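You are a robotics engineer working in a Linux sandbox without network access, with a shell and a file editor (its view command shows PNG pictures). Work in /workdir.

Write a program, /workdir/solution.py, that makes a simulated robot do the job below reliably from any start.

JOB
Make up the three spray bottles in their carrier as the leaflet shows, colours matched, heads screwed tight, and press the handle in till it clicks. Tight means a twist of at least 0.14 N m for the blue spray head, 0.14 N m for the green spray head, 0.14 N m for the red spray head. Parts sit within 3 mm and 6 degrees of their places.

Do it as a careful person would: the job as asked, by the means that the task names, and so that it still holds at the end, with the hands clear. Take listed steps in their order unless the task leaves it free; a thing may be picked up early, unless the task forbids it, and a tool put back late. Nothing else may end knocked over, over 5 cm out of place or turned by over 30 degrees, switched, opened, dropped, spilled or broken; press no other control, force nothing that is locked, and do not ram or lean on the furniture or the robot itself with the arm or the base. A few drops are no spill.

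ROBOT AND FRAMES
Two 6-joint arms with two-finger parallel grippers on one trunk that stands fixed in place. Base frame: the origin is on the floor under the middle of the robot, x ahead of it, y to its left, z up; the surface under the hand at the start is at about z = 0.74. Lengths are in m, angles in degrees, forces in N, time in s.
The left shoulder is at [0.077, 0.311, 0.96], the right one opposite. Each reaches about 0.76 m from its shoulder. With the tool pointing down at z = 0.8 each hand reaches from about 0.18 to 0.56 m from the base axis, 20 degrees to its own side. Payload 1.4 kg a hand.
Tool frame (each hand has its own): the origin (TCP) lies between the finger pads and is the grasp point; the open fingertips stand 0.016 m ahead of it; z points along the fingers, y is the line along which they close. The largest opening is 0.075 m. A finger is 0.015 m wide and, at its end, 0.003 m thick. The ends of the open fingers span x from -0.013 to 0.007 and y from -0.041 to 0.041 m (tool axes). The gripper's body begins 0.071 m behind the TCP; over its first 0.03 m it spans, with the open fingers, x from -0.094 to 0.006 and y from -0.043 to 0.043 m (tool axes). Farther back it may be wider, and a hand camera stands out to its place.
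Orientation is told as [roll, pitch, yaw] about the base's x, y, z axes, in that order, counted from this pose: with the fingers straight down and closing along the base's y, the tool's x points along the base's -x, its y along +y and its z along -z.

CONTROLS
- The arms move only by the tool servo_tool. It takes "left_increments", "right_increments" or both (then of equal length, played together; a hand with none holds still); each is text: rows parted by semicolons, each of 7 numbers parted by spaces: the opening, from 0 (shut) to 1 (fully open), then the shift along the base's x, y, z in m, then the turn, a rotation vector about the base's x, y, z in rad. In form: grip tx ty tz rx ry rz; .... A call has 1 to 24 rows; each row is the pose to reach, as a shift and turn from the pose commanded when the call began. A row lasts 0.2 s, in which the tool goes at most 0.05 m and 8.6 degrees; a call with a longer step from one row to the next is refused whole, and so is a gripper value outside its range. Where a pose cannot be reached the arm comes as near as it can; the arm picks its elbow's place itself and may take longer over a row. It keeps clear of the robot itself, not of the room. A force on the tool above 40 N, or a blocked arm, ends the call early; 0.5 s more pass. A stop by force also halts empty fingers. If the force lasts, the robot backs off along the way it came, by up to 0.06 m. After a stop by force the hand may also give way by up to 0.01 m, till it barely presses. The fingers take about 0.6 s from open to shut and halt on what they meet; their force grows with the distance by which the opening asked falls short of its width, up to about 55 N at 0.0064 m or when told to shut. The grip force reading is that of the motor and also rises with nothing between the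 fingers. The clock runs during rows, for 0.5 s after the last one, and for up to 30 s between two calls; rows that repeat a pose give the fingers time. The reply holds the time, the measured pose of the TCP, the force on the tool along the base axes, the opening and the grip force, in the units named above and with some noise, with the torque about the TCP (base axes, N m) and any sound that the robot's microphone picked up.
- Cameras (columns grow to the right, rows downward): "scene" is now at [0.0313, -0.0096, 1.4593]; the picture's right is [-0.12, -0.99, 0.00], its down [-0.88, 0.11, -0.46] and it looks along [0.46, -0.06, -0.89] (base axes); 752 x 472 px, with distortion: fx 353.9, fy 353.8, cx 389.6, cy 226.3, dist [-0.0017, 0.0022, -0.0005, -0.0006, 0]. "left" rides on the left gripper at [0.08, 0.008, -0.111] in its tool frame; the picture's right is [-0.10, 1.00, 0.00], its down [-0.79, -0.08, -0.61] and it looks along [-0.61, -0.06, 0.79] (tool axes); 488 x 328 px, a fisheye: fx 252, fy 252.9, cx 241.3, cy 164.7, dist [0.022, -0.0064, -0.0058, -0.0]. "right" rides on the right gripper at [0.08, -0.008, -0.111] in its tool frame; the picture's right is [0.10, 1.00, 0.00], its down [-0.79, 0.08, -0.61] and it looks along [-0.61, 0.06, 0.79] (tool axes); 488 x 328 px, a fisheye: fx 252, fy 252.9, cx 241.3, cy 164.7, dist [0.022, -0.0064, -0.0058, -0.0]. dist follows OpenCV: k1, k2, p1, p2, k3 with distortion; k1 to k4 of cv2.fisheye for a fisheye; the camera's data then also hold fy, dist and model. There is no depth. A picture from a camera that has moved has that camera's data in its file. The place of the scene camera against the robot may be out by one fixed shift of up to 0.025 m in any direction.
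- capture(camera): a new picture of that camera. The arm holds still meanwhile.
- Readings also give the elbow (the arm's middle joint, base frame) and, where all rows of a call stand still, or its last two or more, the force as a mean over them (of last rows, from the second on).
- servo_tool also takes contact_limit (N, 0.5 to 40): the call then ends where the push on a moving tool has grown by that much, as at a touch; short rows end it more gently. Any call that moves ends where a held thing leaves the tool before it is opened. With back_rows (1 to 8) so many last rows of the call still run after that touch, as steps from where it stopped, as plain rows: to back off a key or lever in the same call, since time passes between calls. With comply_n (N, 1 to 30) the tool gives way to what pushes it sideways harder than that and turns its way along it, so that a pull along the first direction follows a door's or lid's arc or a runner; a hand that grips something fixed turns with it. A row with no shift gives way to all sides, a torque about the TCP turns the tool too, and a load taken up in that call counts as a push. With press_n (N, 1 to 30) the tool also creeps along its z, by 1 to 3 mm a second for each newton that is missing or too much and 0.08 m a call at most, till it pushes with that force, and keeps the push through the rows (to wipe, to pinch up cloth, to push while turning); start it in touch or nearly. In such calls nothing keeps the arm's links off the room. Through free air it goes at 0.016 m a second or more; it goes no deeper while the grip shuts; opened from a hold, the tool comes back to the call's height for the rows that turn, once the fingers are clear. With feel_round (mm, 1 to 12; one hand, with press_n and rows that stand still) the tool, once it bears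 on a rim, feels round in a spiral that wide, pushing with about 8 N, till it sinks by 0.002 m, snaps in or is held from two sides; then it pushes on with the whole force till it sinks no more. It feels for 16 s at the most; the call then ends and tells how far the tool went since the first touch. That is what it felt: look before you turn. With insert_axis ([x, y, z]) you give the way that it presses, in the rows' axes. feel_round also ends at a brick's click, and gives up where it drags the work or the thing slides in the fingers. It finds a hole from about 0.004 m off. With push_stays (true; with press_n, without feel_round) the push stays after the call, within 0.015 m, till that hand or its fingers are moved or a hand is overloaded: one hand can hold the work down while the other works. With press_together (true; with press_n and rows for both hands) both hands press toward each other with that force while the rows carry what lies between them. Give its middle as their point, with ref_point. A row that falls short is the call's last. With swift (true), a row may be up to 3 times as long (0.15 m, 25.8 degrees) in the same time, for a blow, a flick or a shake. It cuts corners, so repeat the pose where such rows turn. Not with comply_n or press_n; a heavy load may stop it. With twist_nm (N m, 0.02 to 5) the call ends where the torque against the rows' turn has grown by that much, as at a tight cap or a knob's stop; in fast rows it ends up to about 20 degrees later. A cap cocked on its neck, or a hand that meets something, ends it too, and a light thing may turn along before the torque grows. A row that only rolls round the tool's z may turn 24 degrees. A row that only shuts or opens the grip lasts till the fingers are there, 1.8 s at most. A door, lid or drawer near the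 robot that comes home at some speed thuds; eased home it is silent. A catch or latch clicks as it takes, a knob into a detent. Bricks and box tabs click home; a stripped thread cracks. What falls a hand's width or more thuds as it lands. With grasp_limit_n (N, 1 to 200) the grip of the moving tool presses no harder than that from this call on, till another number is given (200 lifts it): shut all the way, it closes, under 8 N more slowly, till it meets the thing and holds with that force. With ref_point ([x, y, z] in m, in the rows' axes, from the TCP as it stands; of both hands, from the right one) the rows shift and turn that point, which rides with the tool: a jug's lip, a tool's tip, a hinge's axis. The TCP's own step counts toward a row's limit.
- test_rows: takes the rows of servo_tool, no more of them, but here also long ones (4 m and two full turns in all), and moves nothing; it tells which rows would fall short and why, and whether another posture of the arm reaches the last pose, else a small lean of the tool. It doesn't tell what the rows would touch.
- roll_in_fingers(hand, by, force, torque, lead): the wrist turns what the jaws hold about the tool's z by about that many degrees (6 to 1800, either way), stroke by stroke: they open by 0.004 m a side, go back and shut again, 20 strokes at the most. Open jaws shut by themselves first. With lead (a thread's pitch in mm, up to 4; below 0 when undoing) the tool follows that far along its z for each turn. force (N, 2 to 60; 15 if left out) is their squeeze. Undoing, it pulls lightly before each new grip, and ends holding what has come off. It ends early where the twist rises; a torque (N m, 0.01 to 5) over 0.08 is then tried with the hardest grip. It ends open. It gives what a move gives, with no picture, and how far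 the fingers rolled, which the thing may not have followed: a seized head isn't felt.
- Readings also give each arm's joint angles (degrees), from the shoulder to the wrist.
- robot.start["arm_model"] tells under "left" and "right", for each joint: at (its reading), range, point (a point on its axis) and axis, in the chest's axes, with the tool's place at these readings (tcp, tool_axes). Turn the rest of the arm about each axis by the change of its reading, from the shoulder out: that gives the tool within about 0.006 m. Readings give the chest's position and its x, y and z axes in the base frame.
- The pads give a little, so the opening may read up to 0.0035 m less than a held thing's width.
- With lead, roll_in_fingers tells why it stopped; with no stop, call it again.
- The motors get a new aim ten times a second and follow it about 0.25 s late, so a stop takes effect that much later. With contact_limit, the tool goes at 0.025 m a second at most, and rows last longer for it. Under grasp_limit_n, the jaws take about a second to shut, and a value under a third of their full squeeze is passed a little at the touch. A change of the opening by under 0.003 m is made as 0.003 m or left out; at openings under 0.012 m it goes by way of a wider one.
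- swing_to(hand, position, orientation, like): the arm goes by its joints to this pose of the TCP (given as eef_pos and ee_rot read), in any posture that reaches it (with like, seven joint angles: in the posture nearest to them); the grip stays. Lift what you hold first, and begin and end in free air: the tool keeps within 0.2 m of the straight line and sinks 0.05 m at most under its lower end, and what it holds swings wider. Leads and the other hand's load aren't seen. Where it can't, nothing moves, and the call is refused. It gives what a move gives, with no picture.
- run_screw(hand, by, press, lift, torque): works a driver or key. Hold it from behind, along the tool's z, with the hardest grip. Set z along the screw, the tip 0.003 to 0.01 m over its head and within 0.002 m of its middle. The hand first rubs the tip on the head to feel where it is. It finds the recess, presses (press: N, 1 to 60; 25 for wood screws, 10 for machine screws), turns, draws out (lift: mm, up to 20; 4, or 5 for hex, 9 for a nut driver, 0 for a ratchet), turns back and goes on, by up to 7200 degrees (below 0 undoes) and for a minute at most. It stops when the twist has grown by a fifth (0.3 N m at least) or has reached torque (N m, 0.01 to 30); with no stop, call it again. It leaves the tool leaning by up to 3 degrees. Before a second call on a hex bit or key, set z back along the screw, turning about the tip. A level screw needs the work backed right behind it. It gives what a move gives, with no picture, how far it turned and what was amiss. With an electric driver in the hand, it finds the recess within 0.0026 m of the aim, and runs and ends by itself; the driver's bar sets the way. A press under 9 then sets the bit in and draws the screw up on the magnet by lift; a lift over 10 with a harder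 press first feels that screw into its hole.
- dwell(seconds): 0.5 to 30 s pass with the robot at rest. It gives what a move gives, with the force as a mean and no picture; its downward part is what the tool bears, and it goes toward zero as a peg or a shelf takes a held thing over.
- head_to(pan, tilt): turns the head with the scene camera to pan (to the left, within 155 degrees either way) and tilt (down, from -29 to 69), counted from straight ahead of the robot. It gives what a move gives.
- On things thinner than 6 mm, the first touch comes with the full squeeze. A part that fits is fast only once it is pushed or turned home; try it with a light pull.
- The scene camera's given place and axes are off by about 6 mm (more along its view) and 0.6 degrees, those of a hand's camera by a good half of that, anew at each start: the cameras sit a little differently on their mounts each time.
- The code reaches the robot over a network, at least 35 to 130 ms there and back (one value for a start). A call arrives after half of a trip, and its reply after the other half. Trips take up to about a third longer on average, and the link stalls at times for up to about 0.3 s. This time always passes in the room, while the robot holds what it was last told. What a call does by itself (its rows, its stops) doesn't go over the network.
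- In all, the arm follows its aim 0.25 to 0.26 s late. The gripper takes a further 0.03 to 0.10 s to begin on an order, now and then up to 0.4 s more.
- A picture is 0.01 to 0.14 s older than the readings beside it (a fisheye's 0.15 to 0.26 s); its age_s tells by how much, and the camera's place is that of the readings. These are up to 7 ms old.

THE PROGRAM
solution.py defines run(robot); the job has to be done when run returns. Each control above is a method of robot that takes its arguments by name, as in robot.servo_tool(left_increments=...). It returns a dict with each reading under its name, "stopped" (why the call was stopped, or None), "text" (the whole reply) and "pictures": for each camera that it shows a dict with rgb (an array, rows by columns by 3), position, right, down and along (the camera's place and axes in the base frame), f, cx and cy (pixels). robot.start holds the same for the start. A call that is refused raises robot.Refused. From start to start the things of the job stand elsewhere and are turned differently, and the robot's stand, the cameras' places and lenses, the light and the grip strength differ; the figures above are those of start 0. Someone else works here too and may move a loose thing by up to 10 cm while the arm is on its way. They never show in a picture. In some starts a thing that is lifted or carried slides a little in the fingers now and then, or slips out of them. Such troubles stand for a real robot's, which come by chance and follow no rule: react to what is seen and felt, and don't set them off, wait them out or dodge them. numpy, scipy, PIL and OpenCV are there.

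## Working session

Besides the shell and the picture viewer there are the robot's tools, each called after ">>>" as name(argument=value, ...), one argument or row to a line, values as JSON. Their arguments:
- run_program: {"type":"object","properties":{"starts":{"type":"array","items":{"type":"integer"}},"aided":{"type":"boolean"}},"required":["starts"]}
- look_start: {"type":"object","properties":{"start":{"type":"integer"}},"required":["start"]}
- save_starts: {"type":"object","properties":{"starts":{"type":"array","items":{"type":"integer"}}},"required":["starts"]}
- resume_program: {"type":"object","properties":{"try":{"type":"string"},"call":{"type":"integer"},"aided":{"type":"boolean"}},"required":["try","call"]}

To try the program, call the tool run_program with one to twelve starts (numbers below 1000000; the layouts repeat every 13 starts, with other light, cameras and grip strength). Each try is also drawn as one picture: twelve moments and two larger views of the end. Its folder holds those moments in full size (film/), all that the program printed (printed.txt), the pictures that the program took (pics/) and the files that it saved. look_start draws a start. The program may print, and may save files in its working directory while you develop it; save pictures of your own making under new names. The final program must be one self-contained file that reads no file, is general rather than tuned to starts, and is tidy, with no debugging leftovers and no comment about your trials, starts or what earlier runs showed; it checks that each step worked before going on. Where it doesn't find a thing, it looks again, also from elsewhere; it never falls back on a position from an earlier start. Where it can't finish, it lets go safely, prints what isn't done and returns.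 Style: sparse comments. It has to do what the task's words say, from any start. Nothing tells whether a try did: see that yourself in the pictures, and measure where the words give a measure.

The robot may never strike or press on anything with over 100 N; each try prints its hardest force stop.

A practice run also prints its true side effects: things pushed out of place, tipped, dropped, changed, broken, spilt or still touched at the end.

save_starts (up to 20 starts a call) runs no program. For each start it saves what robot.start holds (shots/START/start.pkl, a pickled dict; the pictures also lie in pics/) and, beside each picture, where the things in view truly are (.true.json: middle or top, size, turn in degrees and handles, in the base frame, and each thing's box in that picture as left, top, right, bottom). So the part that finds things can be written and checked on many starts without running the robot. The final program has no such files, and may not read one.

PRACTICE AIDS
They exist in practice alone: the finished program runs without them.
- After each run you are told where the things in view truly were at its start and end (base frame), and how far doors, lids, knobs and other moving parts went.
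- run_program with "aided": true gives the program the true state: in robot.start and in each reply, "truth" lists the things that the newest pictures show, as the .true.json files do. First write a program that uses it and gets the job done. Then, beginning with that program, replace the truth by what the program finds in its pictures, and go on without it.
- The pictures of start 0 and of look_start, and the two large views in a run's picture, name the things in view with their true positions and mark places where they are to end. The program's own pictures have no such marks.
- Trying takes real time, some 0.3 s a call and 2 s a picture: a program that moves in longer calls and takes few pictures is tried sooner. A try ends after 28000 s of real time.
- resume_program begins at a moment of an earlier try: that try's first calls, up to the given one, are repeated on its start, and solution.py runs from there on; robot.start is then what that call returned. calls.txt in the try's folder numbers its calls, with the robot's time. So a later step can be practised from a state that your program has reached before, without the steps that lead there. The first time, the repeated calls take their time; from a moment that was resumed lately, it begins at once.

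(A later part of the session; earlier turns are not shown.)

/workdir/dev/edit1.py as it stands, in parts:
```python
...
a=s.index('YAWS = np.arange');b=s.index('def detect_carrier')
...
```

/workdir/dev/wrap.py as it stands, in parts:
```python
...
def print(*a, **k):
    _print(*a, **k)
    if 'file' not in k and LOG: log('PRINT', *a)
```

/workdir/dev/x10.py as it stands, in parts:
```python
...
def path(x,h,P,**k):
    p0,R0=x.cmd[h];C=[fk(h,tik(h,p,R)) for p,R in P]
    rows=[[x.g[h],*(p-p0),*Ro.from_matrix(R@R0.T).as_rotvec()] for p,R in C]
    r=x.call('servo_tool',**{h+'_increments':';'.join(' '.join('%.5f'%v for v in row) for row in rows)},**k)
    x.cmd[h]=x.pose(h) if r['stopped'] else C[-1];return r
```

View /workdir/runs/052_start107/film.png

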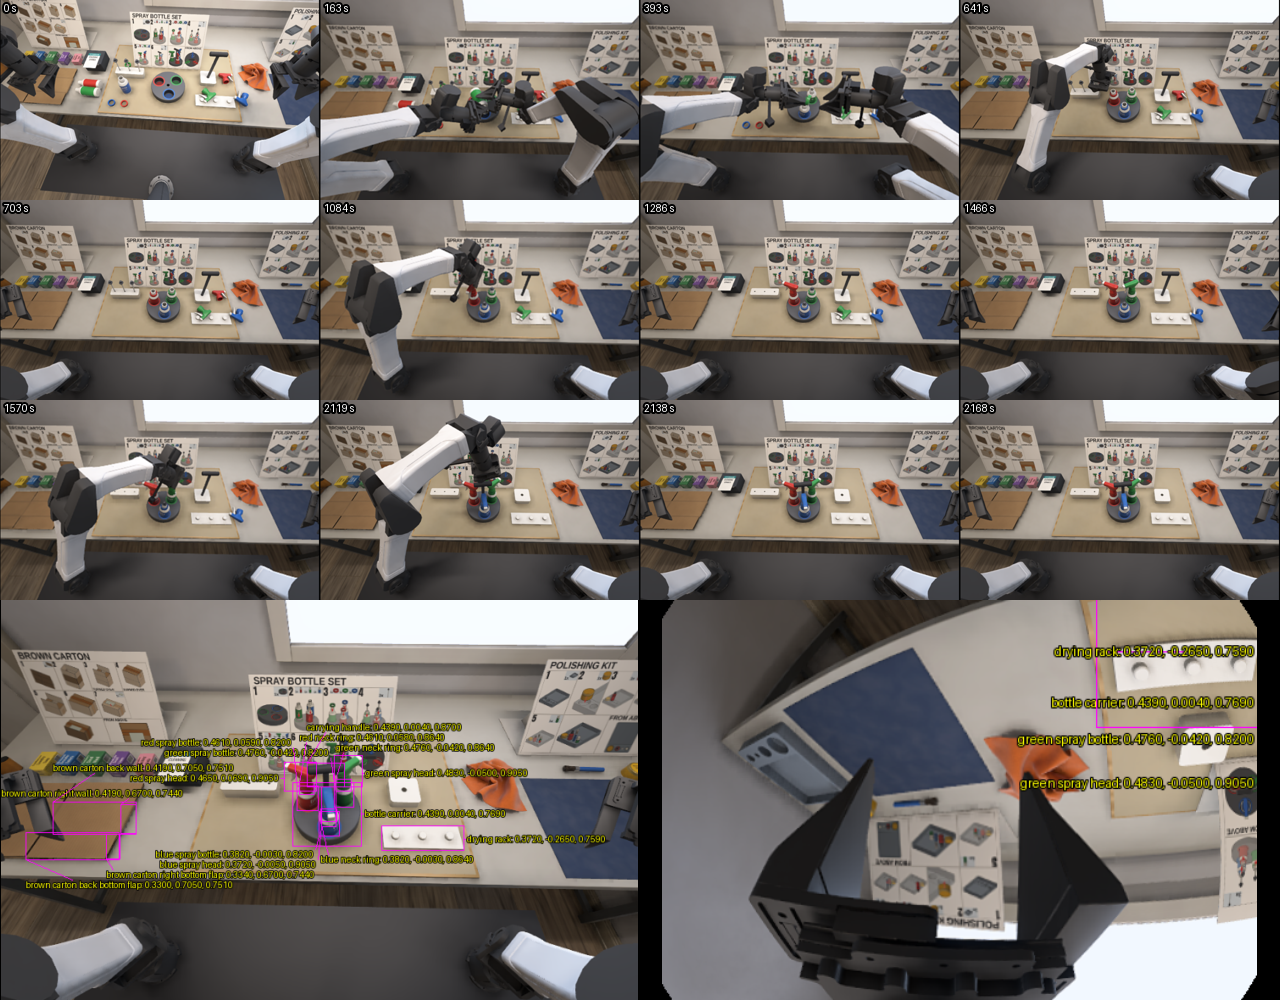

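```bash
cd /workdir; cat dev/src/90_job.py
```

```text
# ---------------------------------------------------------------- the job

TIGHT = .14
THREAD_TURN, THREAD_PITCH, THREAD_DROP = 550, .004, .006
LIGHT_PUSH, FIRM_PUSH = 6, 27
# How far from a shoulder a place may be for easy work, for turning a head and for placing a part.
EASY_REACH, TURNING_REACH, PLACING_REACH = .47, .54, .63
MOST_TROUBLES = 22
TRAILING = .17  # the length of pull over which the carrier swings in behind a bottle


class Job(Handling):
    last_arm, troubles = None, 0

    def entries(self, thing, seat):
        """Poses of a part on its way in, for each turn in which it may go in, and a cost for each."""
        _, hover, _, last, *_ = SEATS[thing.kind]
        ways = shift(z=[hover, (hover + last) / 2, last])[None]
        if thing.kind == 'handle':
            gaps = np.array([30, 150, 270]) * DEG
            sides = np.r_[shift(.11 * np.cos(gaps), .11 * np.sin(gaps), hover), shift(z=[.19])]
            ways = np.concatenate([sides[:, None], ways.repeat(4, 0)], 1)
        turns = STATIONS['ring'] if thing.kind == 'ring' else SPINS
        paths = (seat_pose(thing, seat) @ ways[:, None] @ turns[:, None]).reshape(-1, *ways.shape[1:])
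        near = self.resting(thing, seat, self.carrier, *seat.riders * (seat.kind == 'bottle'))
        near = [t for t in near if t.name not in FLOORS]
        paths = paths[clearance(moved(paths, skin_balls(thing)), near).min(1) > .003]
        if thing.kind == 'handle':
            return paths, abs(wrap(2 * (bearing(paths[:, -1, :3, 0]) - bearing(seat.pose[:3, 0])))) / 200
        if thing.kind == 'head':
            outward = bearing((self.carrier.pose @ WELLS[thing.colour] - self.carrier.pose)[:3, 3])
            return paths, (bearing(paths[:, -1, :3, 0]) - outward - THREAD_TURN - 35) % 360 / 300
        return paths, np.zeros(len(paths))

    def plan_pick(self, thing, seat, improvising=()):
        for arm in improvising:
            GRASPS[thing.kind].improvise(arm, thing, self.around(thing))
        plan = Plan(self, thing, *self.entries(thing, seat))
        for deep in (False, True):
            cost, arm, index = plan.pick(thing.pose, deep)
            if cost < np.inf:
                return partial(self.pick, arm, thing, index)
        return None

    def plan_drag(self, thing):
        arm = min(self.arms, key=lambda arm: norm(thing.centre - arm.base))
        if not thing.put_off:
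            thing.put_off = True
            raise Later(f'the {thing.name} is hard to get at')
        if thing.centre[2] < BOARD_TOP + .035 and thing.drags < 6:
            cost, *details = best_hook(arm, thing, self.around(thing), self.bench)
            if cost < np.inf:
                return partial(self.drag, arm, thing, *details)
        return None

    def fetch(self, thing, seat, views):
        """Picks a part up or, if no grasp gets at it, draws it nearer."""
        misses = sum(was is thing for was, *_ in self.failed)
        step = (self.plan_pick(thing, seat) or misses > thing.drags + 1 and self.plan_drag(thing)
                or self.plan_pick(thing, seat, self.arms) or self.plan_drag(thing))
        if not step:
            raise NoWay(f'the {thing.name} is out of reach')
        step(views)

    def advance(self, thing, seat):
        """One step that brings a part nearer to its seat."""
        arm = self.holder(thing)
        if arm is None:
            self.refresh()
            place = seat_pose(thing, seat)
            fallen_in = [turned_like(place, pose) for pose in thing.lost[:1] if norm((pose - place)[:2, 3]) < .02]
            views = self.locate(thing, *fallen_in)
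            if norm((thing.pose - seat_pose(thing, seat))[:3, 3]) > .02 or not self.check_seated(thing, seat, views):
                self.fetch(thing, seat, views)
            return
        plan = Plan(self, thing, *self.entries(thing, seat))
        cost, action, *details = plan.onward(arm, inv(arm.hold), arm.grasp, deep=True)
        if cost == np.inf:
            raise NoWay(f'there is no way on for the {thing.name}')
        if action == 'hand over':
            return self.hand_over(arm, *details)
        if action == 'put down':
            return self.put_down(arm, *details)
        self.insert(arm, seat, *details)
        self.let_go(arm)
        views = [self.snap(arm), self.snap(self.other(arm))]
        views[1].noise = OTHER_VIEW_NOISE
        if not (self.check_seated(thing, seat, views) or self.check_seated(thing, seat, self.close_views(thing, seat))):
            raise Trouble(f'the {thing.name} does not sit right')

    def set_down(self, arm):
        for height in (0, .012, .025, .04):
            cost, _, *details = Plan(self, arm.held).put_down(arm, inv(arm.hold), arm.grasp, lambda rest: 0, 4, height)
            if cost < np.inf:
                return self.put_down(arm, *details)
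        raise NoWay(f'there is no place to set the {arm.held.name} down')

    def reach(self, carrier_poses):
        """How far the farthest well is from the shoulder that is nearer to it."""
        wells = apply(carrier_poses, np.array(list(WELLS.values()))[:, :3, 3])[..., :2]
        return np.min([norm(wells - arm.base[:2]) for arm in self.arms], 0).max(-1)

    def towed(self, pin, pull):
        """How the carrier moves as it trails a bottle at pin that is pulled."""
        askew = wrap(bearing(pin - self.carrier.pose[:3, 3]) - bearing(pull))
        angle = 2 * np.arctan(np.tan(askew * DEG / 2) * np.exp(-norm(pull) / TRAILING)) / DEG - askew
        return shift(*(pin + pull).T) @ rz(angle) @ shift(*-pin)

    def plan_haul(self):
        """The (arm, bottle, grasp, pull) by which the carrier may best be drawn nearer, if there is one."""
        carrier, grasps, options = self.carrier, GRASPS['bottle'], []
        fixed = self.resting(carrier, *carrier.load)
        body = np.vstack([moved(t.pose, skin_balls(t)) for t in (carrier, *carrier.load)
                          if t.kind in ('carrier', 'head')])
        for bottle, way in product((t for t in carrier.riders if t.kind == 'bottle'), range(90, 271, 10)):
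            pulls = np.arange(0, .27, .015)[:, None] * rz(way)[:3, 0]
            moves = self.towed(bottle.pose[:3, 3], pulls)
            room = clearance(moved(moves, body), split_floors(fixed)[1], .06)
            depth = (inv(self.bench) @ moves @ carrier.pose)[:, 0, 3]
            clear = np.cumprod((room > min(.012, room[0] - .002)) & (depth > min(-.17, depth[0] - .002)))
            gain = self.reach(carrier.pose) - np.maximum(self.reach(moves @ carrier.pose), EASY_REACH)
            cost = np.where(clear * gain > .02, norm(pulls) * 8 - gain * 100 - room * 40, np.inf)
            options += [(cost[i], bottle, pulls[i], moves[i]) for i in cheapest(cost, 1)]
        best, takings = NO_WAY, {}
        for (cost, bottle, pull, move), arm in product(sorted(options, key=lambda option: option[0])[:16], self.arms):
            if cost < best[0] and not arm.held:
                tools = (bottle.pose @ grasps.poses)[:, None] @ APPROACH
                if (arm, bottle) not in takings:
                    takings[arm, bottle] = (rate(arm, tools, grasps.opening, self.resting(bottle))
                                            + self.grudges(bottle, arm))
                able = cheapest(takings[arm, bottle], 150)
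                arrived = [Thing(t.name, t.kind, t.shape, pose=move @ t.pose) for t in (carrier, *carrier.load)
                           if t not in (bottle, *bottle.load)]
                ways = shift(*np.outer(pull, np.linspace(0, 1, 6))) @ tools[able, :1]
                total = cost + takings[arm, bottle][able] + np.maximum(
                    rate(arm, ways, grasps.opening[able], fixed),
                    rate(arm, shift(*pull) @ tools[able], grasps.opening[able], fixed + arrived))
                best = best_of(best, *((total[i], arm, bottle, able[i], pull) for i in cheapest(total, 1)))
        return best[1:] if best[0] < np.inf else None

    def haul(self, arm, bottle, index, pull):
        self.park(self.other(arm))
        self.close_in(arm, bottle, index)
        before, start = bottle.pose, arm.pose
        try:
            self.tow(arm, pull)
        finally:
            bottle.pose = before
            self.carrier.move(self.towed(before[:3, 3], (arm.pose - start)[:3, 3] * [1, 1, 0]) @ self.carrier.pose)
            bottle.move(turned_like(bottle.pose, before))
            self.carrier_moved = True
            self.let_go(arm)
        self.park(arm)
        self.track_carrier(self.snap())
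        self.measure_carrier()
        self.inspect(bottle)

    def plan_stroke(self, thing, angle, tilt_cost):
        """The (cost, arm, grasp, angle) of the best stroke toward turning an upright part by an angle."""
        grasps, best = GRASPS[thing.kind], NO_WAY
        obstacles, pose = self.resting(thing), turned_like(shift(*thing.pose[:3, 3]), thing.pose)
        angles = np.sign(angle) * np.unique(np.minimum(np.arange(0, 201, 10), abs(angle)))
        for arm in self.arms:
            able = np.flatnonzero(grasps.firm)
            cost = rate(arm, (pose @ grasps.poses[able])[:, None] @ APPROACH, grasps.opening[able], obstacles)
            toll = (grasps.cost + tilt_cost * (1 + grasps.poses[:, 2, 2]) + self.grudges(thing, arm)
                    + (arm is not self.last_arm))
            for turned in angles[1:] if angle else angles:
                able, cost = able[np.isfinite(cost)], cost[np.isfinite(cost)]
                tools = (pose @ rz(turned) @ shift(z=-.002) @ grasps.poses[able])[:, None] @ APPROACH[[0, 2]]
                cost = np.maximum(cost, rate(arm, tools, grasps.opening[able], obstacles))
                if len(able):
                    total = cost + toll[able] - abs(turned) / 30 - 2 * (turned == angle)
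                    best = best_of(best, (total.min(), arm, able[total.argmin()], turned))
        if best[0] == np.inf:
            raise NoWay(f'no hand can turn the {thing.name}')
        return best

    def stroke(self, arm, angle, force, **options):
        """Turns the held part about its upright axis while pressing it down. Returns whether the twist stopped it."""
        thing, tool, rest = arm.held, arm.pose, arm.q
        axis, point = shift(*thing.pose[:3, 3]), arm.hold[:3, 3]
        angles = np.linspace(0, angle, 2 + int(abs(angle) / 4))
        leads = angles / 360 * THREAD_PITCH * (thing.kind == 'head')
        path = arm.solve(axis @ shift(z=leads) @ rz(angles) @ inv(axis) @ tool)
        if not (arm.freedom(path) > -1.5).all():
            raise Trouble(f'the {arm.side} hand cannot turn that far')
        stop = None
        for share in (.5, 1) if force > 10 else ():
            stop = stop or self.follow(arm, np.array([rest, rest]), rest=1, push=(force * share, point))
        stop = stop or self.follow(arm, path, .6, 3, push=(force, point) if force else None, **options)
        if force:
            self.follow(arm, np.array([arm.q if stop else path[-1]] * 2), push=(1, point))
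        return 'torque' in (stop or '')

    def regrip(self, arm, thing, index):
        self.park(self.other(arm))
        self.close_in(arm, thing, index, force=200, upright=True)
        self.last_arm = arm

    def stand_up(self, thing, height):
        """Notes that a part which was let go stands upright in the carrier again."""
        place = self.carrier.pose @ (WELLS[thing.colour] if thing.kind == 'head' else np.eye(4))
        thing.pose = turned_like(place @ shift(z=height), thing.pose)

    def inspect(self, thing):
        """Measures a seated part, its seat and the carrier in two close views. Returns its pose over its seat."""
        chain = [self.carrier] + [thing.seat] * (thing.seat is not self.carrier)
        views, best = self.close_views(thing, thing.seat), None
        for angle in sorted(range(-160, 181, 20), key=abs):
            guesses = [*map(self.seat_guess, chain), Guess(thing, thing.pose @ rz(angle), spread(4, (3, 3, 8)))]
            fit(guesses, views, self.known(), .008)
            if best is None or guesses[-1].score > best[-1].score + .05:
                best = guesses
            if best[-1].score > .62:
                break
        if not any(guess.borne_out for guess in best[:-1]):
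            raise Trouble('the carrier is not seen in its place')
        if not best[-1].borne_out:
            thing.lose()
            raise Trouble(f'the {thing.name} has left its place')
        for guess in best:
            if guess.borne_out:
                self.note(guess)
        return inv(seat_pose(thing, thing.seat)) @ thing.pose

    def turn_head(self, head, angle, force, **options):
        """One stroke on a head toward an angle. Returns whether the twist stopped it."""
        _, arm, index, angle = self.plan_stroke(head, angle, 3 if force > LIGHT_PUSH else 1)
        self.regrip(arm, head, index)
        before = bearing(head.pose[:3, 0])
        stalled = self.stroke(arm, angle, force, **options)
        head.turned -= angle + wrap(bearing(head.pose[:3, 0]) - before - angle)
        self.let_go(arm)
        self.stand_up(head, SEATS['head'][0] - THREAD_DROP * min(1, head.turned / THREAD_TURN))
        return stalled

    def screw_on(self, head):
        """One stroke toward a tight head: one that is down and has twice stood more than the twist asked."""
        left = THREAD_TURN - head.turned
        if left > 110:
            self.turn_head(head, 40 - left, LIGHT_PUSH)
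            return
        if head.stalls < 2:
            force, twist = (FIRM_PUSH, TIGHT + .11) if left > -130 else (FIRM_PUSH + 6, TIGHT + .04)
            head.stalls = head.stalls + 1 if self.turn_head(head, -max(left, 0) - 45, force, twist_nm=twist) else 0
        if head.stalls >= 2 or left < -130:
            risen = self.inspect(head)[2, 3] + THREAD_DROP
            head.tight = head.stalls >= 2 and risen < .0027
            if risen >= .0027:
                head.turned, head.stalls = THREAD_TURN * (1 - min(1, risen / THREAD_DROP)), 0
                self.turn_head(head, 60, LIGHT_PUSH)
                raise Trouble(f'the {head.name} has not gone down its thread')

    def off_outward(self, head):
        """How far a head has to turn clockwise for its nozzle to point outward; a little too far counts as below 0."""
        outward = bearing((self.carrier.pose @ WELLS[head.colour] - self.carrier.pose)[:3, 3])
        return (bearing(head.pose[:3, 0]) - outward + 25) % 360 - 25

    def point_outward(self, head):
        """One stroke that turns a tight head together with its bottle."""
        left = self.off_outward(head)
        self.turn_head(head, -left, 0, twist_nm=TIGHT if left > 0 else TIGHT / 2)
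        if abs(self.off_outward(head)) < 4:
            self.inspect(head)

    def off_square(self):
        return wrap(2 * (bearing(self.carrier.pose[:3, 0]) - bearing(self.handle.pose[:3, 0]))) / 2

    def press_handle(self):
        """Turns the handle's bar toward the way that the leaflet shows and, once it is there, presses it home."""
        left = self.off_square()
        _, arm, index, angle = self.plan_stroke(self.handle, left, 2)
        self.regrip(arm, self.handle, index)
        self.stroke(arm, angle + wrap(2 * (self.off_square() - left)) / 2, 0)
        if angle == left:
            rest, point = np.array([arm.q] * 2), apply(arm.hold, np.array([0, 0, .21]))[0]
            for force in (8, 14, 20, 26, 32, 37):
                stop = self.follow(arm, rest, rest=3, push=(force, point))
                self.handle.tight = 'snap' in self.heard
                if stop or self.handle.tight:
                    break
            self.follow(arm, np.array([arm.q] * 2) if stop else rest, push=(1, point))
        self.let_go(arm)
        self.stand_up(self.handle, SEATS['handle'][0])
        if angle == left and not self.handle.tight:
            raise Trouble('the handle did not click')

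    def next_step(self, thing, seat):
        """The step that a part needs next, or None once it is done."""
        fastened = thing.kind in ('head', 'handle')
        if thing.kind != 'bottle' and not all(bottle.seat for bottle in self.bottles.values()):
            raise Setback('a bottle has left the carrier')
        if not thing.seat:
            step = partial(self.advance, thing, seat)
        elif fastened and not thing.tight:
            step = partial(self.screw_on, thing) if thing.kind == 'head' else self.press_handle
        elif thing.kind == 'head' and abs(self.off_outward(thing)) > 4:
            step = partial(self.point_outward, thing)
        else:
            return None
        if self.reach(self.carrier.pose) > (TURNING_REACH if fastened else PLACING_REACH):
            plan = self.plan_haul()
            if plan:
                return partial(self.haul, *plan)
        return step

    def recover(self):
        """Takes stock after a step has failed."""
        self.call('dwell', seconds=.5)
        for arm in self.arms:
            if arm.held and arm.held.seat:
                self.let_go(arm)
            elif arm.held and shut_past(arm.opening, GRASPS[arm.held.kind].width[arm.grasp]):
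                arm.held.lose()
                arm.held = None
            arm.mishaps += 1
        self.check_carrier(self.snap())
        for arm in self.arms:
            if arm.held and arm.mishaps > 2:
                with suppress(NoWay):
                    self.set_down(arm)
        self.refresh()
        for bottle in self.bottles.values():
            if bottle.seat and self.missing(bottle, self.overview):
                self.inspect(bottle)

    def persist(self, next_step, thing=None, doubtful=False):
        """Takes steps till there is none left, and takes stock after each one that fails."""
        patience = 8
        for _ in range(60):
            try:
                if doubtful:
                    self.recover()
                    if thing and thing.seat and thing.kind in ('head', 'handle'):
                        self.inspect(thing)
                    doubtful = False
                step = next_step()
                if step is None:
                    return
                step()
            except (Trouble, ValueError) as trouble:
                doubtful, patience = True, patience - getattr(trouble, 'weight', 1)
                self.troubles += 1
                if patience <= 0:
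                    raise Trouble(trouble)
                print(f'Trying again: {trouble}.')
        raise Trouble('it took too many steps')

    def complete(self, thing, seat):
        self.persist(partial(self.next_step, thing, seat), thing, doubtful=thing.seat is not None)

    def fit_tube(self, bottle):
        tube = min(self.tubes, key=lambda tube: (tube.seat is not bottle, tube.seat is not None, len(tube.lost)))
        self.complete(tube, bottle)
        bottle.shape = bottle_shape(bottle.colour, with_tube=True)

    def far_first(self, arm):
        return sorted(COLOURS, key=lambda colour: -norm((self.carrier.pose @ WELLS[colour])[:3, 3] - arm.base))

    def stages(self):
        """The leaflet's steps in their order, each as tasks whose order is free; then a last check."""
        left, right = self.arms
        yield [partial(self.complete, self.bottles[colour], self.carrier) for colour in self.far_first(left)]
        yield [partial(self.complete, self.rings[colour], self.bottles[colour]) for colour in self.far_first(left)]
        yield [partial(self.fit_tube, self.bottles[colour]) for colour in self.far_first(left)]
        heads = [partial(self.complete, self.heads[colour], self.bottles[colour]) for colour in self.far_first(right)]
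        yield heads
        yield [partial(self.complete, self.handle, self.carrier)]
        yield heads

    def work_off(self, tasks):
        tasks, spare = list(tasks), len(tasks) + 1
        while tasks:
            task = tasks.pop(0)
            try:
                task()
            except Trouble as trouble:
                if not spare or self.troubles > MOST_TROUBLES:
                    raise
                print(f'Left for later: {trouble}.')
                tasks, spare = tasks + [task], spare - 1
                self.free_hands()

    def make_up(self):
        for _ in range(3):
            try:
                for tasks in self.stages():
                    self.work_off(tasks)
                return
            except Setback as setback:
                print(f'Going back: {setback}.')
                self.free_hands()

    def free_hands(self):
        """Sets down whatever is held and draws the arms back."""
        def next_step():
            steps = [partial(self.set_down, arm) for arm in self.arms if arm.held]
            steps += [partial(self.park, arm) for arm in self.arms if travel(arm.q, PARK) > 8]
            return steps[0] if steps else None

        self.persist(next_step, doubtful=any(arm.held for arm in self.arms))

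    def undone(self):
        loose = [part for part in (*self.heads.values(), self.handle) if part.seat and not part.tight]
        return ([f'the {part.name} is not in its place' for part in self.parts if not part.seat]
                + [f'the {part.name} is not fast' for part in loose])


def run(robot):
    job = Job(robot)
    try:
        job.prepare()
        try:
            job.make_up()
        finally:
            job.free_hands()
    except (Trouble, ValueError) as trouble:
        print(f'Stopped: {trouble}.')
    undone = job.undone()
    print('Not done: ' + '; '.join(undone) + '.' if undone else 'Done.')
```

```bash
cd /workdir; awk '{print substr($0,1,110)}' runs/052_start107/calls.txt | sed -n '1,3p;330,470p'; ls runs/052_start107/pics | sed -n '200,204p'
```

```text
1 2.6 s servo_tool
2 5.2 s servo_tool
3 6.4 s head_to
330 662.0 s servo_tool
331 665.8 s servo_tool
332 665.8 s capture
333 670.0 s dwell
334 670.1 s capture
335 674.8 s servo_tool
336 674.9 s capture
337 675.0 s capture
338 678.8 s servo_tool
339 678.9 s capture
340 683.0 s servo_tool
341 683.0 s capture
342 686.0 s servo_tool
343 686.1 s capture
344 690.5 s servo_tool
345 694.3 s servo_tool
346 694.4 s capture
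347 698.0 s dwell
348 698.0 s capture
349 702.7 s servo_tool
350 702.8 s capture
351 702.9 s capture
352 706.6 s servo_tool
353 706.7 s capture
354 710.7 s servo_tool
355 710.8 s capture
356 713.8 s servo_tool
357 713.8 s capture
358 718.7 s servo_tool
359 722.4 s servo_tool
360 722.5 s capture
361 731.2 s servo_tool
362 731.3 s capture
363 732.9 s servo_tool
364 736.0 s servo_tool
365 737.2 s servo_tool
366 739.5 s servo_tool
367 742.3 s servo_tool
368 742.4 s capture
369 746.0 s servo_tool
370 747.2 s servo_tool
371 748.6 s servo_tool
372 749.7 s servo_tool
373 754.3 s servo_tool
374 754.3 s capture
375 757.9 s servo_tool
376 758.0 s capture
377 758.0 s capture
378 760.4 s servo_tool
379 762.1 s servo_tool
380 762.1 s capture
381 766.5 s servo_tool
382 768.5 s servo_tool
383 768.5 s capture
384 768.8 s capture
385 771.0 s servo_tool
386 772.1 s servo_tool
387 773.8 s servo_tool
388 773.9 s capture
389 778.2 s servo_tool
390 780.2 s servo_tool
391 780.2 s capture
392 780.3 s capture
393 781.7 s servo_tool
394 782.9 s servo_tool
395 784.0 s servo_tool
396 785.6 s servo_tool
397 786.8 s servo_tool
398 788.6 s servo_tool
399 794.3 s servo_tool
400 795.4 s servo_tool
401 798.0 s servo_tool
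402 798.1 s capture
403 798.1 s capture
404 802.5 s servo_tool
405 807.6 s servo_tool
406 807.6 s capture
407 811.9 s servo_tool
408 811.9 s capture
409 817.0 s servo_tool
410 817.0 s capture
411 820.6 s servo_tool
412 820.7 s capture
413 823.9 s servo_tool
414 826.2 s servo_tool
415 829.0 s servo_tool
416 829.1 s capture
417 832.6 s servo_tool
418 837.4 s servo_tool
419 837.5 s capture
420 841.6 s servo_tool
421 841.6 s capture
422 841.7 s capture
423 843.1 s servo_tool
424 844.2 s servo_tool
425 845.4 s servo_tool
426 846.6 s servo_tool
427 847.8 s servo_tool
428 849.3 s servo_tool
429 855.0 s servo_tool
430 856.1 s servo_tool
431 858.9 s servo_tool
432 859.0 s capture
433 859.1 s capture
434 862.9 s servo_tool
435 866.9 s servo_tool
436 866.9 s capture
437 871.2 s servo_tool
438 871.3 s capture
439 876.5 s servo_tool
440 876.5 s capture
441 881.4 s servo_tool
442 881.4 s capture
443 884.5 s servo_tool
444 886.9 s servo_tool
445 889.7 s servo_tool
446 889.7 s capture
447 894.1 s servo_tool
448 899.2 s servo_tool
449 899.3 s capture
450 904.1 s servo_tool
451 904.1 s capture
452 904.2 s capture
453 905.6 s servo_tool
454 906.8 s servo_tool
455 907.9 s servo_tool
456 909.9 s servo_tool
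457 915.5 s servo_tool
458 916.7 s servo_tool
459 919.3 s servo_tool
460 919.4 s capture
461 919.5 s capture
462 923.5 s servo_tool
463 927.1 s servo_tool
464 927.2 s capture
465 931.3 s servo_tool
466 931.3 s capture
467 935.0 s servo_tool
468 935.1 s capture
469 942.5 s servo_tool
470 942.6 s capture
229_right.png
236_right.json
236_right.png
241_left.json
241_left.png
```

```bash
cd /workdir; grep -n "not where it was" -B32 -A6 dev/src/*.py | sed 's/^dev\/src\///' | cut -d- -f3- | head -150; ls runs/052_start107/pics/*.png | awk -F/ '{print $4}' | awk -F_ '$1>=270 && $1<=392' | tr '\n' ' '
```

```text
        """Draws the arms back and follows up on whatever has been moved."""
        self.park(*self.arms)
        view = self.snap()
        self.check_carrier(view)
        self.scan(view)
        if self.carrier_moved:
            self.measure_carrier()

    def check_carrier(self, view):
        outline = self.outline(self.carrier, view)
        if outline.share > .1 and outline.match(.008)[0] < .55 * outline.trust:
            self.track_carrier(view)

    def track_carrier(self, view):
        carrier, old, middle, found, guesses = self.carrier, self.carrier.pose, self.carrier.centre, [], []
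        for turn in old @ rz(np.arange(-60, 61, 10)) @ inv(old):
            riders = [(t.shape, turn @ t.pose) for t in carrier.load]
            score, offset = Outline(view, CARRIER, turn @ old, riders).match(.12)
            place = on_level(view, view.pixels(middle[None])[0] + offset, middle[2])
            found.append((score, shift(*(place - middle)) @ turn @ old))
        for _, pose in sorted(found, key=lambda item: -item[0])[:4]:
            carrier.move(pose)
            guess = Guess(carrier, pose, spread((20, 20, 1), (.1, .1, 8)))
            guesses += fit([guess], [view], self.known(), .012, (7, 5, 4, 3, 2, 2))
        best = max(guesses, key=lambda guess: guess.score)
        carrier.move(best.pose if best.score > .45 else old)
        self.carrier_moved |= norm(twist_of(inv(old) @ carrier.pose) / spread(8, 8)) > 1

    def measure_carrier(self):
        guess = Guess(self.carrier, self.carrier.pose, spread((10, 10, 2), (.3, .3, 8)))
        fit([guess], self.close_views(self.carrier), self.known(), .012, (9, 7, 5, 4, 3, 2, 2))
        if not guess.borne_out:
70_survey.py:182:            raise Trouble('the carrier is not where it was')
        self.note(guess)
        self.carrier_moved = False

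    def views_of(self, points, skipped, nearest):
        arm, views = min(self.arms, key=lambda arm: norm(points.mean(0) - arm.base) + bool(arm.held)), []
        self.park(self.other(arm))

        view, below = self.overview, np.r_[last[:2], BOARD_TOP + .03]
        if thing.kind in RODS:
            spots = [apply(pose, thing.shape.centre)[0] for pose in detect_rod(thing, [view], self.known(), below)[:1]]
        else:
            spots = [on_level(view, pixel, below[2]) for pixel, _ in patches(thing, view, self.known(), self.on_bench)]
        spread_out = apply(self.bench, box((-.15, .05), (-.42, -.2, 0, .2, .42), (.02,)))
        tried, height = [], min(.15, thing.shape.corners[:, 2].max() + .008) / MM
        if not thing.rested:
            layer = Shape((UNKNOWN, box((-260, 200), (-550, 550), (0, height))), step=500)
            self.unseen = [Thing('unseen', 'fixture', layer, pose=self.bench)]
        for group in ([below], spots, spread_out):
            for place in sorted(group, key=lambda spot: norm(spot - last)):
                if all(norm(place - earlier) > .05 for earlier in tried):
                    tried.append(place)
                    views = self.views_of(place + box((-.07, .07), (-.07, .07), (0,)), [], .18 + thing.shape.radius / 2)
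                    guess = views and self.sight(thing, views, place, *hints)
                    if guess:
                        return self.note(guess)
        raise NoWay(f'the {thing.name} was not found')

    def locate(self, thing, *hints):
        """Measures a resting part and its neighbours in two close views, which it returns. Hints are likely poses."""
        if thing.pose is None:
            try:
                self.search(thing, [*hints, *thing.rested[-1:], *thing.lost[:1]])
            finally:
                self.unseen = []
        views = self.views_of(marks(thing), [thing], 1.6 * thing.shape.radius)
        guess = views and self.sight(thing, views, thing.centre, thing.pose)
        if not guess:
            thing.refuted = np.vstack([thing.refuted, thing.pose[:3, 3]])
            thing.lose()
70_survey.py:261:            raise Trouble(f'the {thing.name} is not where it was')
        self.note(guess)
        thing.lost, thing.refuted = [], thing.refuted[:0]
        for other in self.resting(thing):
            if other in (*self.parts, self.feeder) and other.seat is None and norm(other.centre - thing.centre) < .2:
                guess = fit([self.resting_guess(other, other.pose)], views, self.known(), .012)[0]
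                if guess.score > .55 and guess.support > 60:
272_right.png 274_right.png 275_left.png 286_left.png 287_right.png 290_scene.png 292_left.png 295_left.png 297_left.png 302_left.png 306_right.png 308_right.png 309_left.png 319_left.png 320_right.png 325_scene.png 327_left.png 330_left.png 332_scene.png 334_scene.png 335_scene.png 337_left.png 339_left.png 341_left.png 344_left.png 346_scene.png 348_scene.png 349_scene.png 351_left.png 353_left.png 355_left.png 358_left.png 360_scene.png 362_scene.png 363_scene.png 365_left.png 367_left.png 369_left.png 372_left.png 374_scene.png 376_scene.png 377_scene.png 379_left.png 381_left.png 383_left.png 386_left.png 388_scene.png 390_scene.png 391_scene.png 
```

```bash
cd /workdir; python - <<'E'
import glob,cv2,numpy as np,os
fs=sorted(glob.glob('runs/052_start107/pics/*.png'),key=lambda f:int(os.path.basename(f).split('_')[0]))
fs=[f for f in fs if 325<=int(os.path.basename(f).split('_')[0])<=420 and 'left' in f]
print(len(fs))
ims=[]
for f in fs[:24]:
    im=cv2.resize(cv2.imread(f),(325,218));cv2.putText(im,os.path.basename(f),(4,16),0,.5,(0,255,255),1);ims.append(im)
while len(ims)%4: ims.append(ims[0]*0)
cv2.imwrite('v/a.png',np.vstack([np.hstack(ims[i:i+4]) for i in range(0,len(ims),4)]))
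E
sed -n 1,140p dev/src/70_survey.py
```

```text
25


# ---------------------------------------------------------------- finding things

def marks(thing, count=10):
    """Some points spread over a thing."""
    skin = thing.shape.skin
    return apply(thing.pose, skin[np.linspace(0, len(skin) - 1, count).astype(int)] * .8 + thing.shape.centre * .2)


class Survey(Cell):
    """Finds the bench, the carrier and the parts, and keeps track of them."""

    def __init__(self, robot):
        super().__init__(robot)
        self.overview, self.carrier_moved = None, False
        self.carrier = Thing('carrier', 'carrier', CARRIER)
        self.bottles, self.heads, self.rings = (
            {colour: Thing(f'{word} {kind}', kind, build(colour), colour) for colour, word in COLOURS.items()}
            for kind, build in (('bottle', bottle_shape), ('head', head_shape), ('ring', ring_shape)))
        self.tubes = [Thing(f'dip tube {i + 1}', 'tube', TUBE, DARK) for i in range(3)]
        self.handle = Thing('handle', 'handle', HANDLE, DARK)
        self.feeder = Thing('label feeder', 'fixture', FEEDER)
        self.coloured = [*self.bottles.values(), *self.heads.values(), *self.rings.values()]
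        self.fixtures = [Thing(name, 'fixture', Shape(*pieces, step=6)) for name, pieces in FIXTURES.items()]
        self.fixtures += [Thing(name, 'fixture', Shape((UNKNOWN, corners), step=500))
                          for name, corners in SURROUNDINGS.items()]
        self.parts = [*self.coloured, *self.tubes, self.handle]
        self.stands = [fixture for fixture in self.fixtures if fixture.name.endswith('stand')]
        self.things += [self.carrier, *self.parts, self.feeder, *self.fixtures]

    def on_bench(self, place):
        depth, across, _ = apply(inv(self.bench), place)[0]
        return -.36 < depth < .27 and -.62 < across < .6 and (depth < .075 or abs(across - .03) > .2)

    def first_look(self):
        for arm in self.arms:
            stop = self.follow(arm, np.array([arm.q, np.r_[arm.q[0], PARK[1:4], arm.q[4:]], PARK]), rest=0)
            if stop:
                raise Trouble(f'the {arm.side} arm could not draw back: {stop}')
        for pan, tilt in (HEAD_AIM, (0, 48), (-15, 56), (15, 56), (0, 64)):
            self.call('head_to', pan=pan, tilt=tilt)
            self.call('dwell', seconds=.5)
            self.scene_error = np.eye(4)
            view = self.snap()
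            guess = detect_carrier(self.carrier, view, [])
            if guess and guess.score > .6:
                level = shift(*guess.pose[:3, 3]) @ rz(bearing(guess.pose[:3, 0]))
                pose = fit([Guess(self.carrier, level, spread(30, (.01, .01, 5)))], [view], [], .01)[0].pose
                self.scene_error = shift(z=BOARD_TOP - pose[2, 3])
                self.carrier.pose, view.pose = self.scene_error @ pose, self.scene_error @ view.pose
                if self.find_bench(view):
                    return view
        raise Trouble('the carrier and its bench were not found')

    def find_bench(self, view):
        guess = detect_bench(view, self.carrier)
        self.set_bench(guess.pose)
        self.feeder.pose = self.bench @ FEEDER_PLACE
        feeder = Guess(self.feeder, self.feeder.pose, spread((40, 40, 1), (.1, .1, 3)))
        fit([feeder], [view], self.known(), .08)
        if feeder.score > .45:
            self.note(feeder)
        return guess.score > .5

    def set_bench(self, pose):
        self.bench = shift(*pose[:2, 3], BOARD_TOP) @ rz(bearing(pose[:3, 0]))
        for fixture in self.fixtures:
            fixture.pose = self.bench
        for rod, place in zip([*self.tubes, self.handle], [*TUBE_PLACES, HANDLE_PLACE]):
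            rod.pose = self.bench @ place

    def refine_bench(self, views):
        guess = Guess(Thing('bench', 'fixture', BENCH), self.bench, spread((8, 8, 1), (.1, .1, 1.5)))
        fit([guess], views, self.known(*self.fixtures), 0, (12, 9, 6, 4, 3, 2))
        if guess.borne_out:
            self.set_bench(guess.pose)

    def calibrate_arms(self):
        """Learns how far each arm's readings are off, from views of the carrier. Returns the views if they agree."""
        sightings, middle = [], self.carrier.pose[:3, 3] + [0, 0, .04]
        for arm in self.arms:
            q = viewpoints(arm, middle, (.22, .28, .36))
            q = q[self.gap_at(arm, q, FULL_OPENING, cap=.06) > .055]
            for goal in telling_views(arm, q, self.carrier.pose, 14):
                self.go(arm, goal, margins=(.05, .035))
                view = self.snap(arm)
                guess = detect_carrier(self.carrier, view, self.known())
                if guess and guess.score > .6:
                    sightings.append((arm, arm.readings + arm.play, view, guess))
            self.go(arm, PARK, rest=0, margins=(.05, .035))
        misses, self.carrier.pose = calibrate(sightings, self.carrier.pose)
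        for arm, readings, view, _ in sightings:
            view.pose = arm.tool(readings + arm.sag(readings) + arm.errors[:6]) @ arm.mount
        agreed = [sum(miss < 6 for miss, seen in zip(misses, sightings) if seen[0] is arm) for arm in self.arms]
        return [view for _, _, view, _ in sightings] if min(agreed) >= 10 else []

    def align_scene(self):
        view = self.snap()
        guess = detect_carrier(self.carrier, view, [])
        if not guess or guess.score < .6:
            return False
        frame = self.carrier.pose @ shift(z=.04)
        level = shift(*guess.pose[:3, 3]) @ rz(bearing(guess.pose[:3, 0]))
        pose = fit([Guess(self.carrier, level, spread(30, (.01, .01, 5)))], [view], [], .01)[0].pose
        change = self.carrier.pose @ inv(pose)
        if norm(apply(change, frame[:3, 3])[0] - frame[:3, 3]) > .03:
            return False
        self.scene_error, view.pose = change @ self.scene_error, change @ view.pose
        self.find_bench(view)
        self.scan(view)
        return True

    def outline(self, thing, view):
        return Outline(view, thing.shape, thing.pose, [(t.shape, t.pose) for t in self.known(thing)])

    def missing(self, thing, view):
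        outline = self.outline(thing, view)
        return outline.share > .5 and outline.match(.006)[0] < .35

    def scan(self, view):
        """Follows the loose coloured parts in a view of the whole bench, and seeks those that are missing."""
        self.overview, loose = view, [t for t in self.coloured if t.seat is None and not self.holder(t)]
        for thing in loose:
            if thing.pose is not None and self.missing(thing, view):
                thing.lose()
        for thing in loose:
            if thing.pose is None:
                guesses = filter(self.plausible, detect(thing, view, self.known(), self.on_bench))
                thing.pose = next((g.pose for g in guesses if (norm(thing.refuted - g.pose[:3, 3]) > .02).all()), None)

    def plausible(self, guess):
        solid = [t for t in self.resting(guess.thing, self.carrier, *self.carrier.load, *self.stands)
                 if t.name not in (*FLOORS, 'rack') and (guess.score < .7 or t.colour in (None, guess.thing.colour))]
        return (guess.score > (.58 if guess.thing.kind == 'tube' else .45) and guess.support > 15
                and self.on_bench(apply(guess.pose, guess.thing.shape.centre)[0])
                and clearance(moved(guess.pose, skin_balls(guess.thing)), solid) > -.009)

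    def prepare(self):
        for _ in range(3):
```

View /workdir/v/a.png

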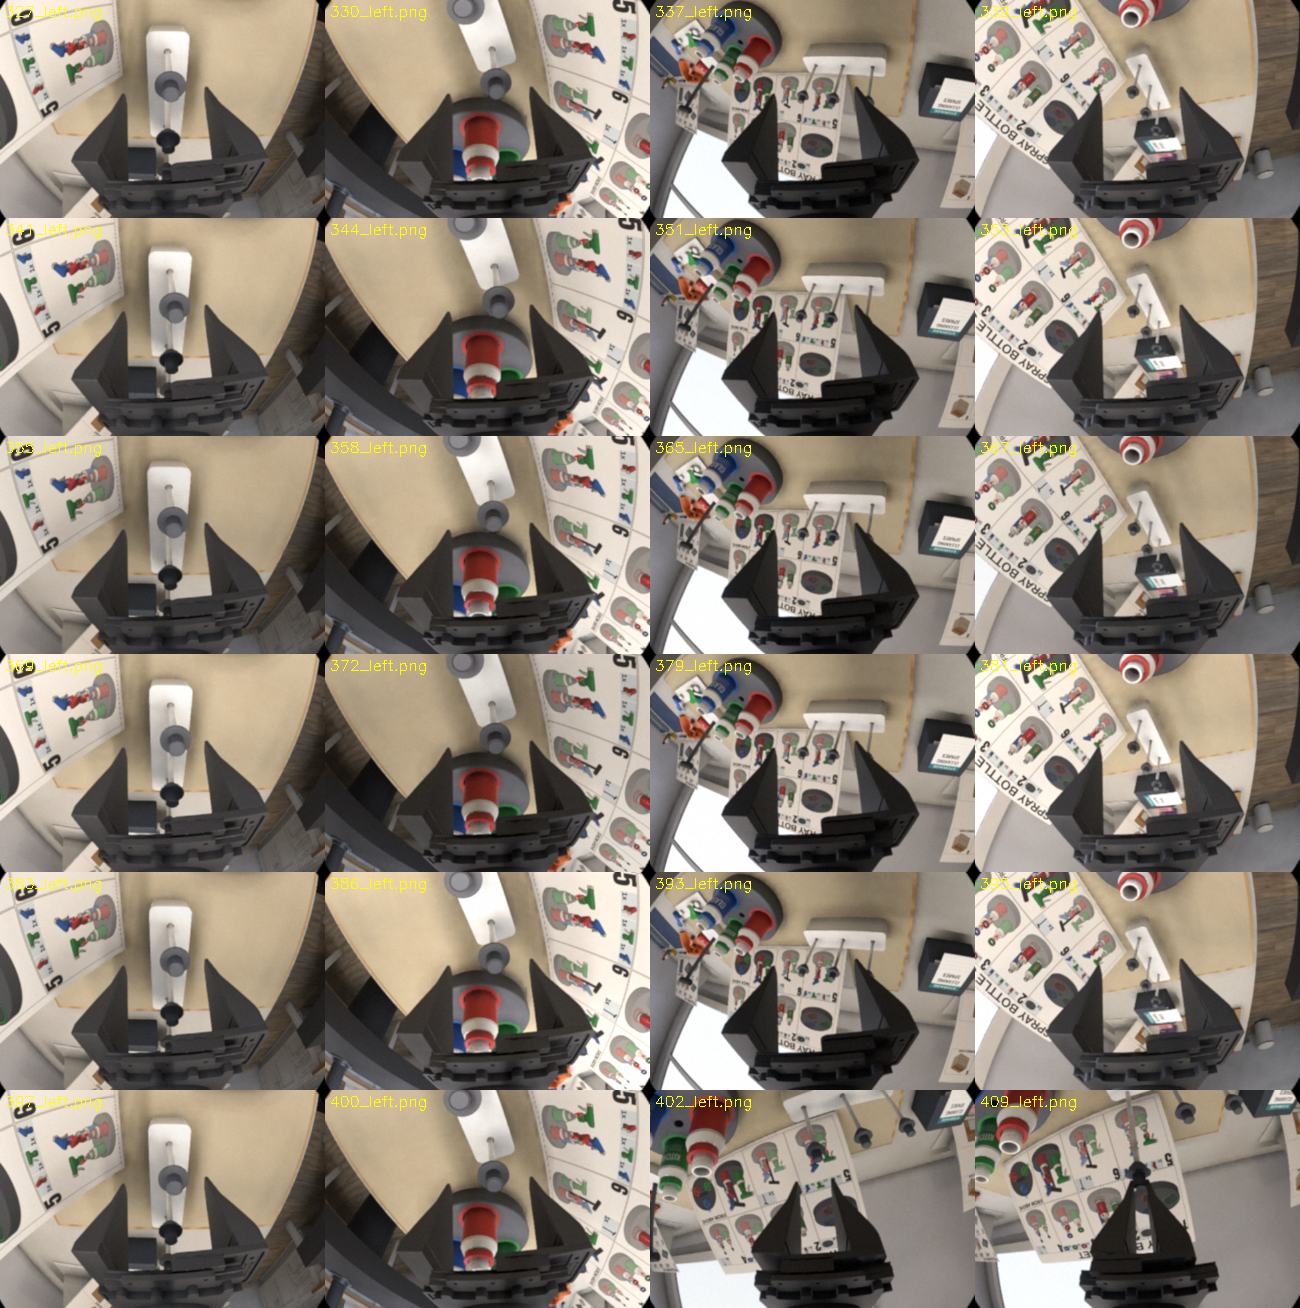

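```bash
cd /workdir; sed -n 138,300p dev/src/70_survey.py; grep -n "def viewpoints" -A32 dev/src/50_planning.py dev/src/60_cell.py dev/src/55_grasps.py | cut -d- -f3-
```

```text
    def prepare(self):
        for _ in range(3):
            self.scan(self.first_look())
            views = self.calibrate_arms()
            if views and self.align_scene():
                return self.refine_bench(views[::2])
            for thing in self.things[1:]:
                thing.pose = None
        raise Trouble('the arms could not be calibrated')

    def refresh(self):
        """Draws the arms back and follows up on whatever has been moved."""
        self.park(*self.arms)
        view = self.snap()
        self.check_carrier(view)
        self.scan(view)
        if self.carrier_moved:
            self.measure_carrier()

    def check_carrier(self, view):
        outline = self.outline(self.carrier, view)
        if outline.share > .1 and outline.match(.008)[0] < .55 * outline.trust:
            self.track_carrier(view)

    def track_carrier(self, view):
        carrier, old, middle, found, guesses = self.carrier, self.carrier.pose, self.carrier.centre, [], []
        for turn in old @ rz(np.arange(-60, 61, 10)) @ inv(old):
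            riders = [(t.shape, turn @ t.pose) for t in carrier.load]
            score, offset = Outline(view, CARRIER, turn @ old, riders).match(.12)
            place = on_level(view, view.pixels(middle[None])[0] + offset, middle[2])
            found.append((score, shift(*(place - middle)) @ turn @ old))
        for _, pose in sorted(found, key=lambda item: -item[0])[:4]:
            carrier.move(pose)
            guess = Guess(carrier, pose, spread((20, 20, 1), (.1, .1, 8)))
            guesses += fit([guess], [view], self.known(), .012, (7, 5, 4, 3, 2, 2))
        best = max(guesses, key=lambda guess: guess.score)
        carrier.move(best.pose if best.score > .45 else old)
        self.carrier_moved |= norm(twist_of(inv(old) @ carrier.pose) / spread(8, 8)) > 1

    def measure_carrier(self):
        guess = Guess(self.carrier, self.carrier.pose, spread((10, 10, 2), (.3, .3, 8)))
        fit([guess], self.close_views(self.carrier), self.known(), .012, (9, 7, 5, 4, 3, 2, 2))
        if not guess.borne_out:
            raise Trouble('the carrier is not where it was')
        self.note(guess)
        self.carrier_moved = False

    def views_of(self, points, skipped, nearest):
        arm, views = min(self.arms, key=lambda arm: norm(points.mean(0) - arm.base) + bool(arm.held)), []
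        self.park(self.other(arm))
        for _ in range(2):
            views += filter(None, [self.look(arm, points, views, skipped, nearest=nearest)])
        return views

    def close_views(self, thing, *also):
        """Two views of a thing, and of what else is to show with it."""
        points = np.vstack([marks(thing), *(marks(other, 5) for other in also)])
        views = self.views_of(points, [thing, *also], 1.6 * thing.shape.radius)
        if not views:
            raise Trouble(f'the {thing.name} cannot be seen')
        return views

    def resting_guess(self, thing, pose):
        sigma = RESTS[thing.kind][1] if thing.kind in RESTS else spread((20, 20, 6), (5, 5, 8))
        return Guess(thing, pose, sigma, shift(*apply(pose, thing.shape.centre)[0]))

    def sight(self, thing, views, place, *poses):
        """The best guess at a loose part near a place in close views, if there is a good one."""
        def near(spot):
            return norm((spot - place)[:2]) < .15 and self.on_bench(spot)

        def best_of_these(guesses):
            return max(filter(self.plausible, guesses), key=lambda guess: guess.score, default=None)

        known, rod = self.known(), thing.kind in RODS
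        poses += () if rod else tuple(guess.pose for guess in detect(thing, views[0], known, near)[:4])
        best = best_of_these(fit([self.resting_guess(thing, pose)], views, known, radius, (7, 5, 4, 3, 2, 2))[0]
                             for pose, radius in product(poses, (.015, .007, .003) if rod else (.015,)))
        if (not best or best.score < .6 + .1 * rod) and len(views) == 2:
            every = [*views, self.overview] if rod else views
            rough = detect_rod(thing, every, known, place) if rod else detect_leaning(thing, views, known, near)
            rival = best_of_these(polish(thing, rough, every, known)[:3])
            convincing = rival and (rival.evidence > 4.5 if rod else rival.score > .58)
            if convincing and (not best or rival.score > best.score + .08):
                best = rival
        return right_way_round(best, views, known) if best and thing.kind == 'bottle' and lean(best.pose) > 30 else best

    def search(self, thing, hints):
        """Looks for a part with the hands' cameras: where it was lost, where its like shows, and all over the bench."""
        last = apply(thing.lost[0], thing.shape.centre)[0] if thing.lost else self.carrier.centre
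        view, below = self.overview, np.r_[last[:2], BOARD_TOP + .03]
        if thing.kind in RODS:
            spots = [apply(pose, thing.shape.centre)[0] for pose in detect_rod(thing, [view], self.known(), below)[:1]]
        else:
            spots = [on_level(view, pixel, below[2]) for pixel, _ in patches(thing, view, self.known(), self.on_bench)]
        spread_out = apply(self.bench, box((-.15, .05), (-.42, -.2, 0, .2, .42), (.02,)))
        tried, height = [], min(.15, thing.shape.corners[:, 2].max() + .008) / MM
        if not thing.rested:
            layer = Shape((UNKNOWN, box((-260, 200), (-550, 550), (0, height))), step=500)
            self.unseen = [Thing('unseen', 'fixture', layer, pose=self.bench)]
        for group in ([below], spots, spread_out):
            for place in sorted(group, key=lambda spot: norm(spot - last)):
                if all(norm(place - earlier) > .05 for earlier in tried):
                    tried.append(place)
                    views = self.views_of(place + box((-.07, .07), (-.07, .07), (0,)), [], .18 + thing.shape.radius / 2)
                    guess = views and self.sight(thing, views, place, *hints)
                    if guess:
                        return self.note(guess)
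        raise NoWay(f'the {thing.name} was not found')

    def locate(self, thing, *hints):
        """Measures a resting part and its neighbours in two close views, which it returns. Hints are likely poses."""
        if thing.pose is None:
            try:
                self.search(thing, [*hints, *thing.rested[-1:], *thing.lost[:1]])
            finally:
                self.unseen = []
        views = self.views_of(marks(thing), [thing], 1.6 * thing.shape.radius)
        guess = views and self.sight(thing, views, thing.centre, thing.pose)
        if not guess:
            thing.refuted = np.vstack([thing.refuted, thing.pose[:3, 3]])
            thing.lose()
            raise Trouble(f'the {thing.name} is not where it was')
        self.note(guess)
        thing.lost, thing.refuted = [], thing.refuted[:0]
        for other in self.resting(thing):
            if other in (*self.parts, self.feeder) and other.seat is None and norm(other.centre - thing.centre) < .2:
                guess = fit([self.resting_guess(other, other.pose)], views, self.known(), .012)[0]
                if guess.score > .55 and guess.support > 60:
                    self.note(guess)
        return views
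dev/src/50_planning.py:118:def viewpoints(arm, target, distances):
    """Joint values from which the hand's camera looks at a point, past the fingertips."""
    yaw, tilt, roll, distance = grid(range(-80, 81, 20), range(-15, 91, 15), range(-90, 91, 45), distances)
    aim = arm.mount[:3, 3] + distance[:, None] * [-math.sin(22 * DEG), 0, math.cos(22 * DEG)]
    q = arm.solve(shift(*target) @ rz(bearing(target - arm.base) + yaw) @ ry(-tilt) @ DOWN @ rz(roll) @ shift(*-aim.T))
    return q[arm.freedom(q) > 6]


def in_sight(point, eyes, scene, balls):
    rays = eyes - point
    offsets = balls[:, :3] - point
    along = np.clip(unit(rays) @ offsets.T, 0, norm(rays)[:, None])
    past_robot = (norm(offsets) ** 2 - along ** 2 > balls[:, 3] ** 2).all(1)
    return past_robot & (first_hits(point, rays, scene)[0] > 1)


def told(ray):
    """The information that a view along a ray gives on a position."""
    way = unit(ray)
    return (np.eye(3) - way[..., None] * way[..., None, :]) / (norm(ray) ** 2)[..., None, None]


def telling_views(arm, q, carrier_pose, count):
    """Of these joint values, those whose views of the carrier say most about the arm's errors, in a short tour."""
    def seen(errors):
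        camera = shift(*errors[6:9]) @ arm.tool(q + errors[:6]) @ arm.mount @ pose_of(errors[9:])
        return inv(camera) @ carrier_pose

    plain = seen(np.zeros(15))
    size = np.maximum(norm(plain[:, :3, 3]) / .25, 1)[:, None, None]
    jacobian = np.stack([twist_of(inv(plain) @ seen(step)) for step in np.diag(Arm.ERRORS) * .01], -1) * 100
    jacobian /= spread(.8, .25)[:, None] * size
    information, chosen = np.eye(15), []
```

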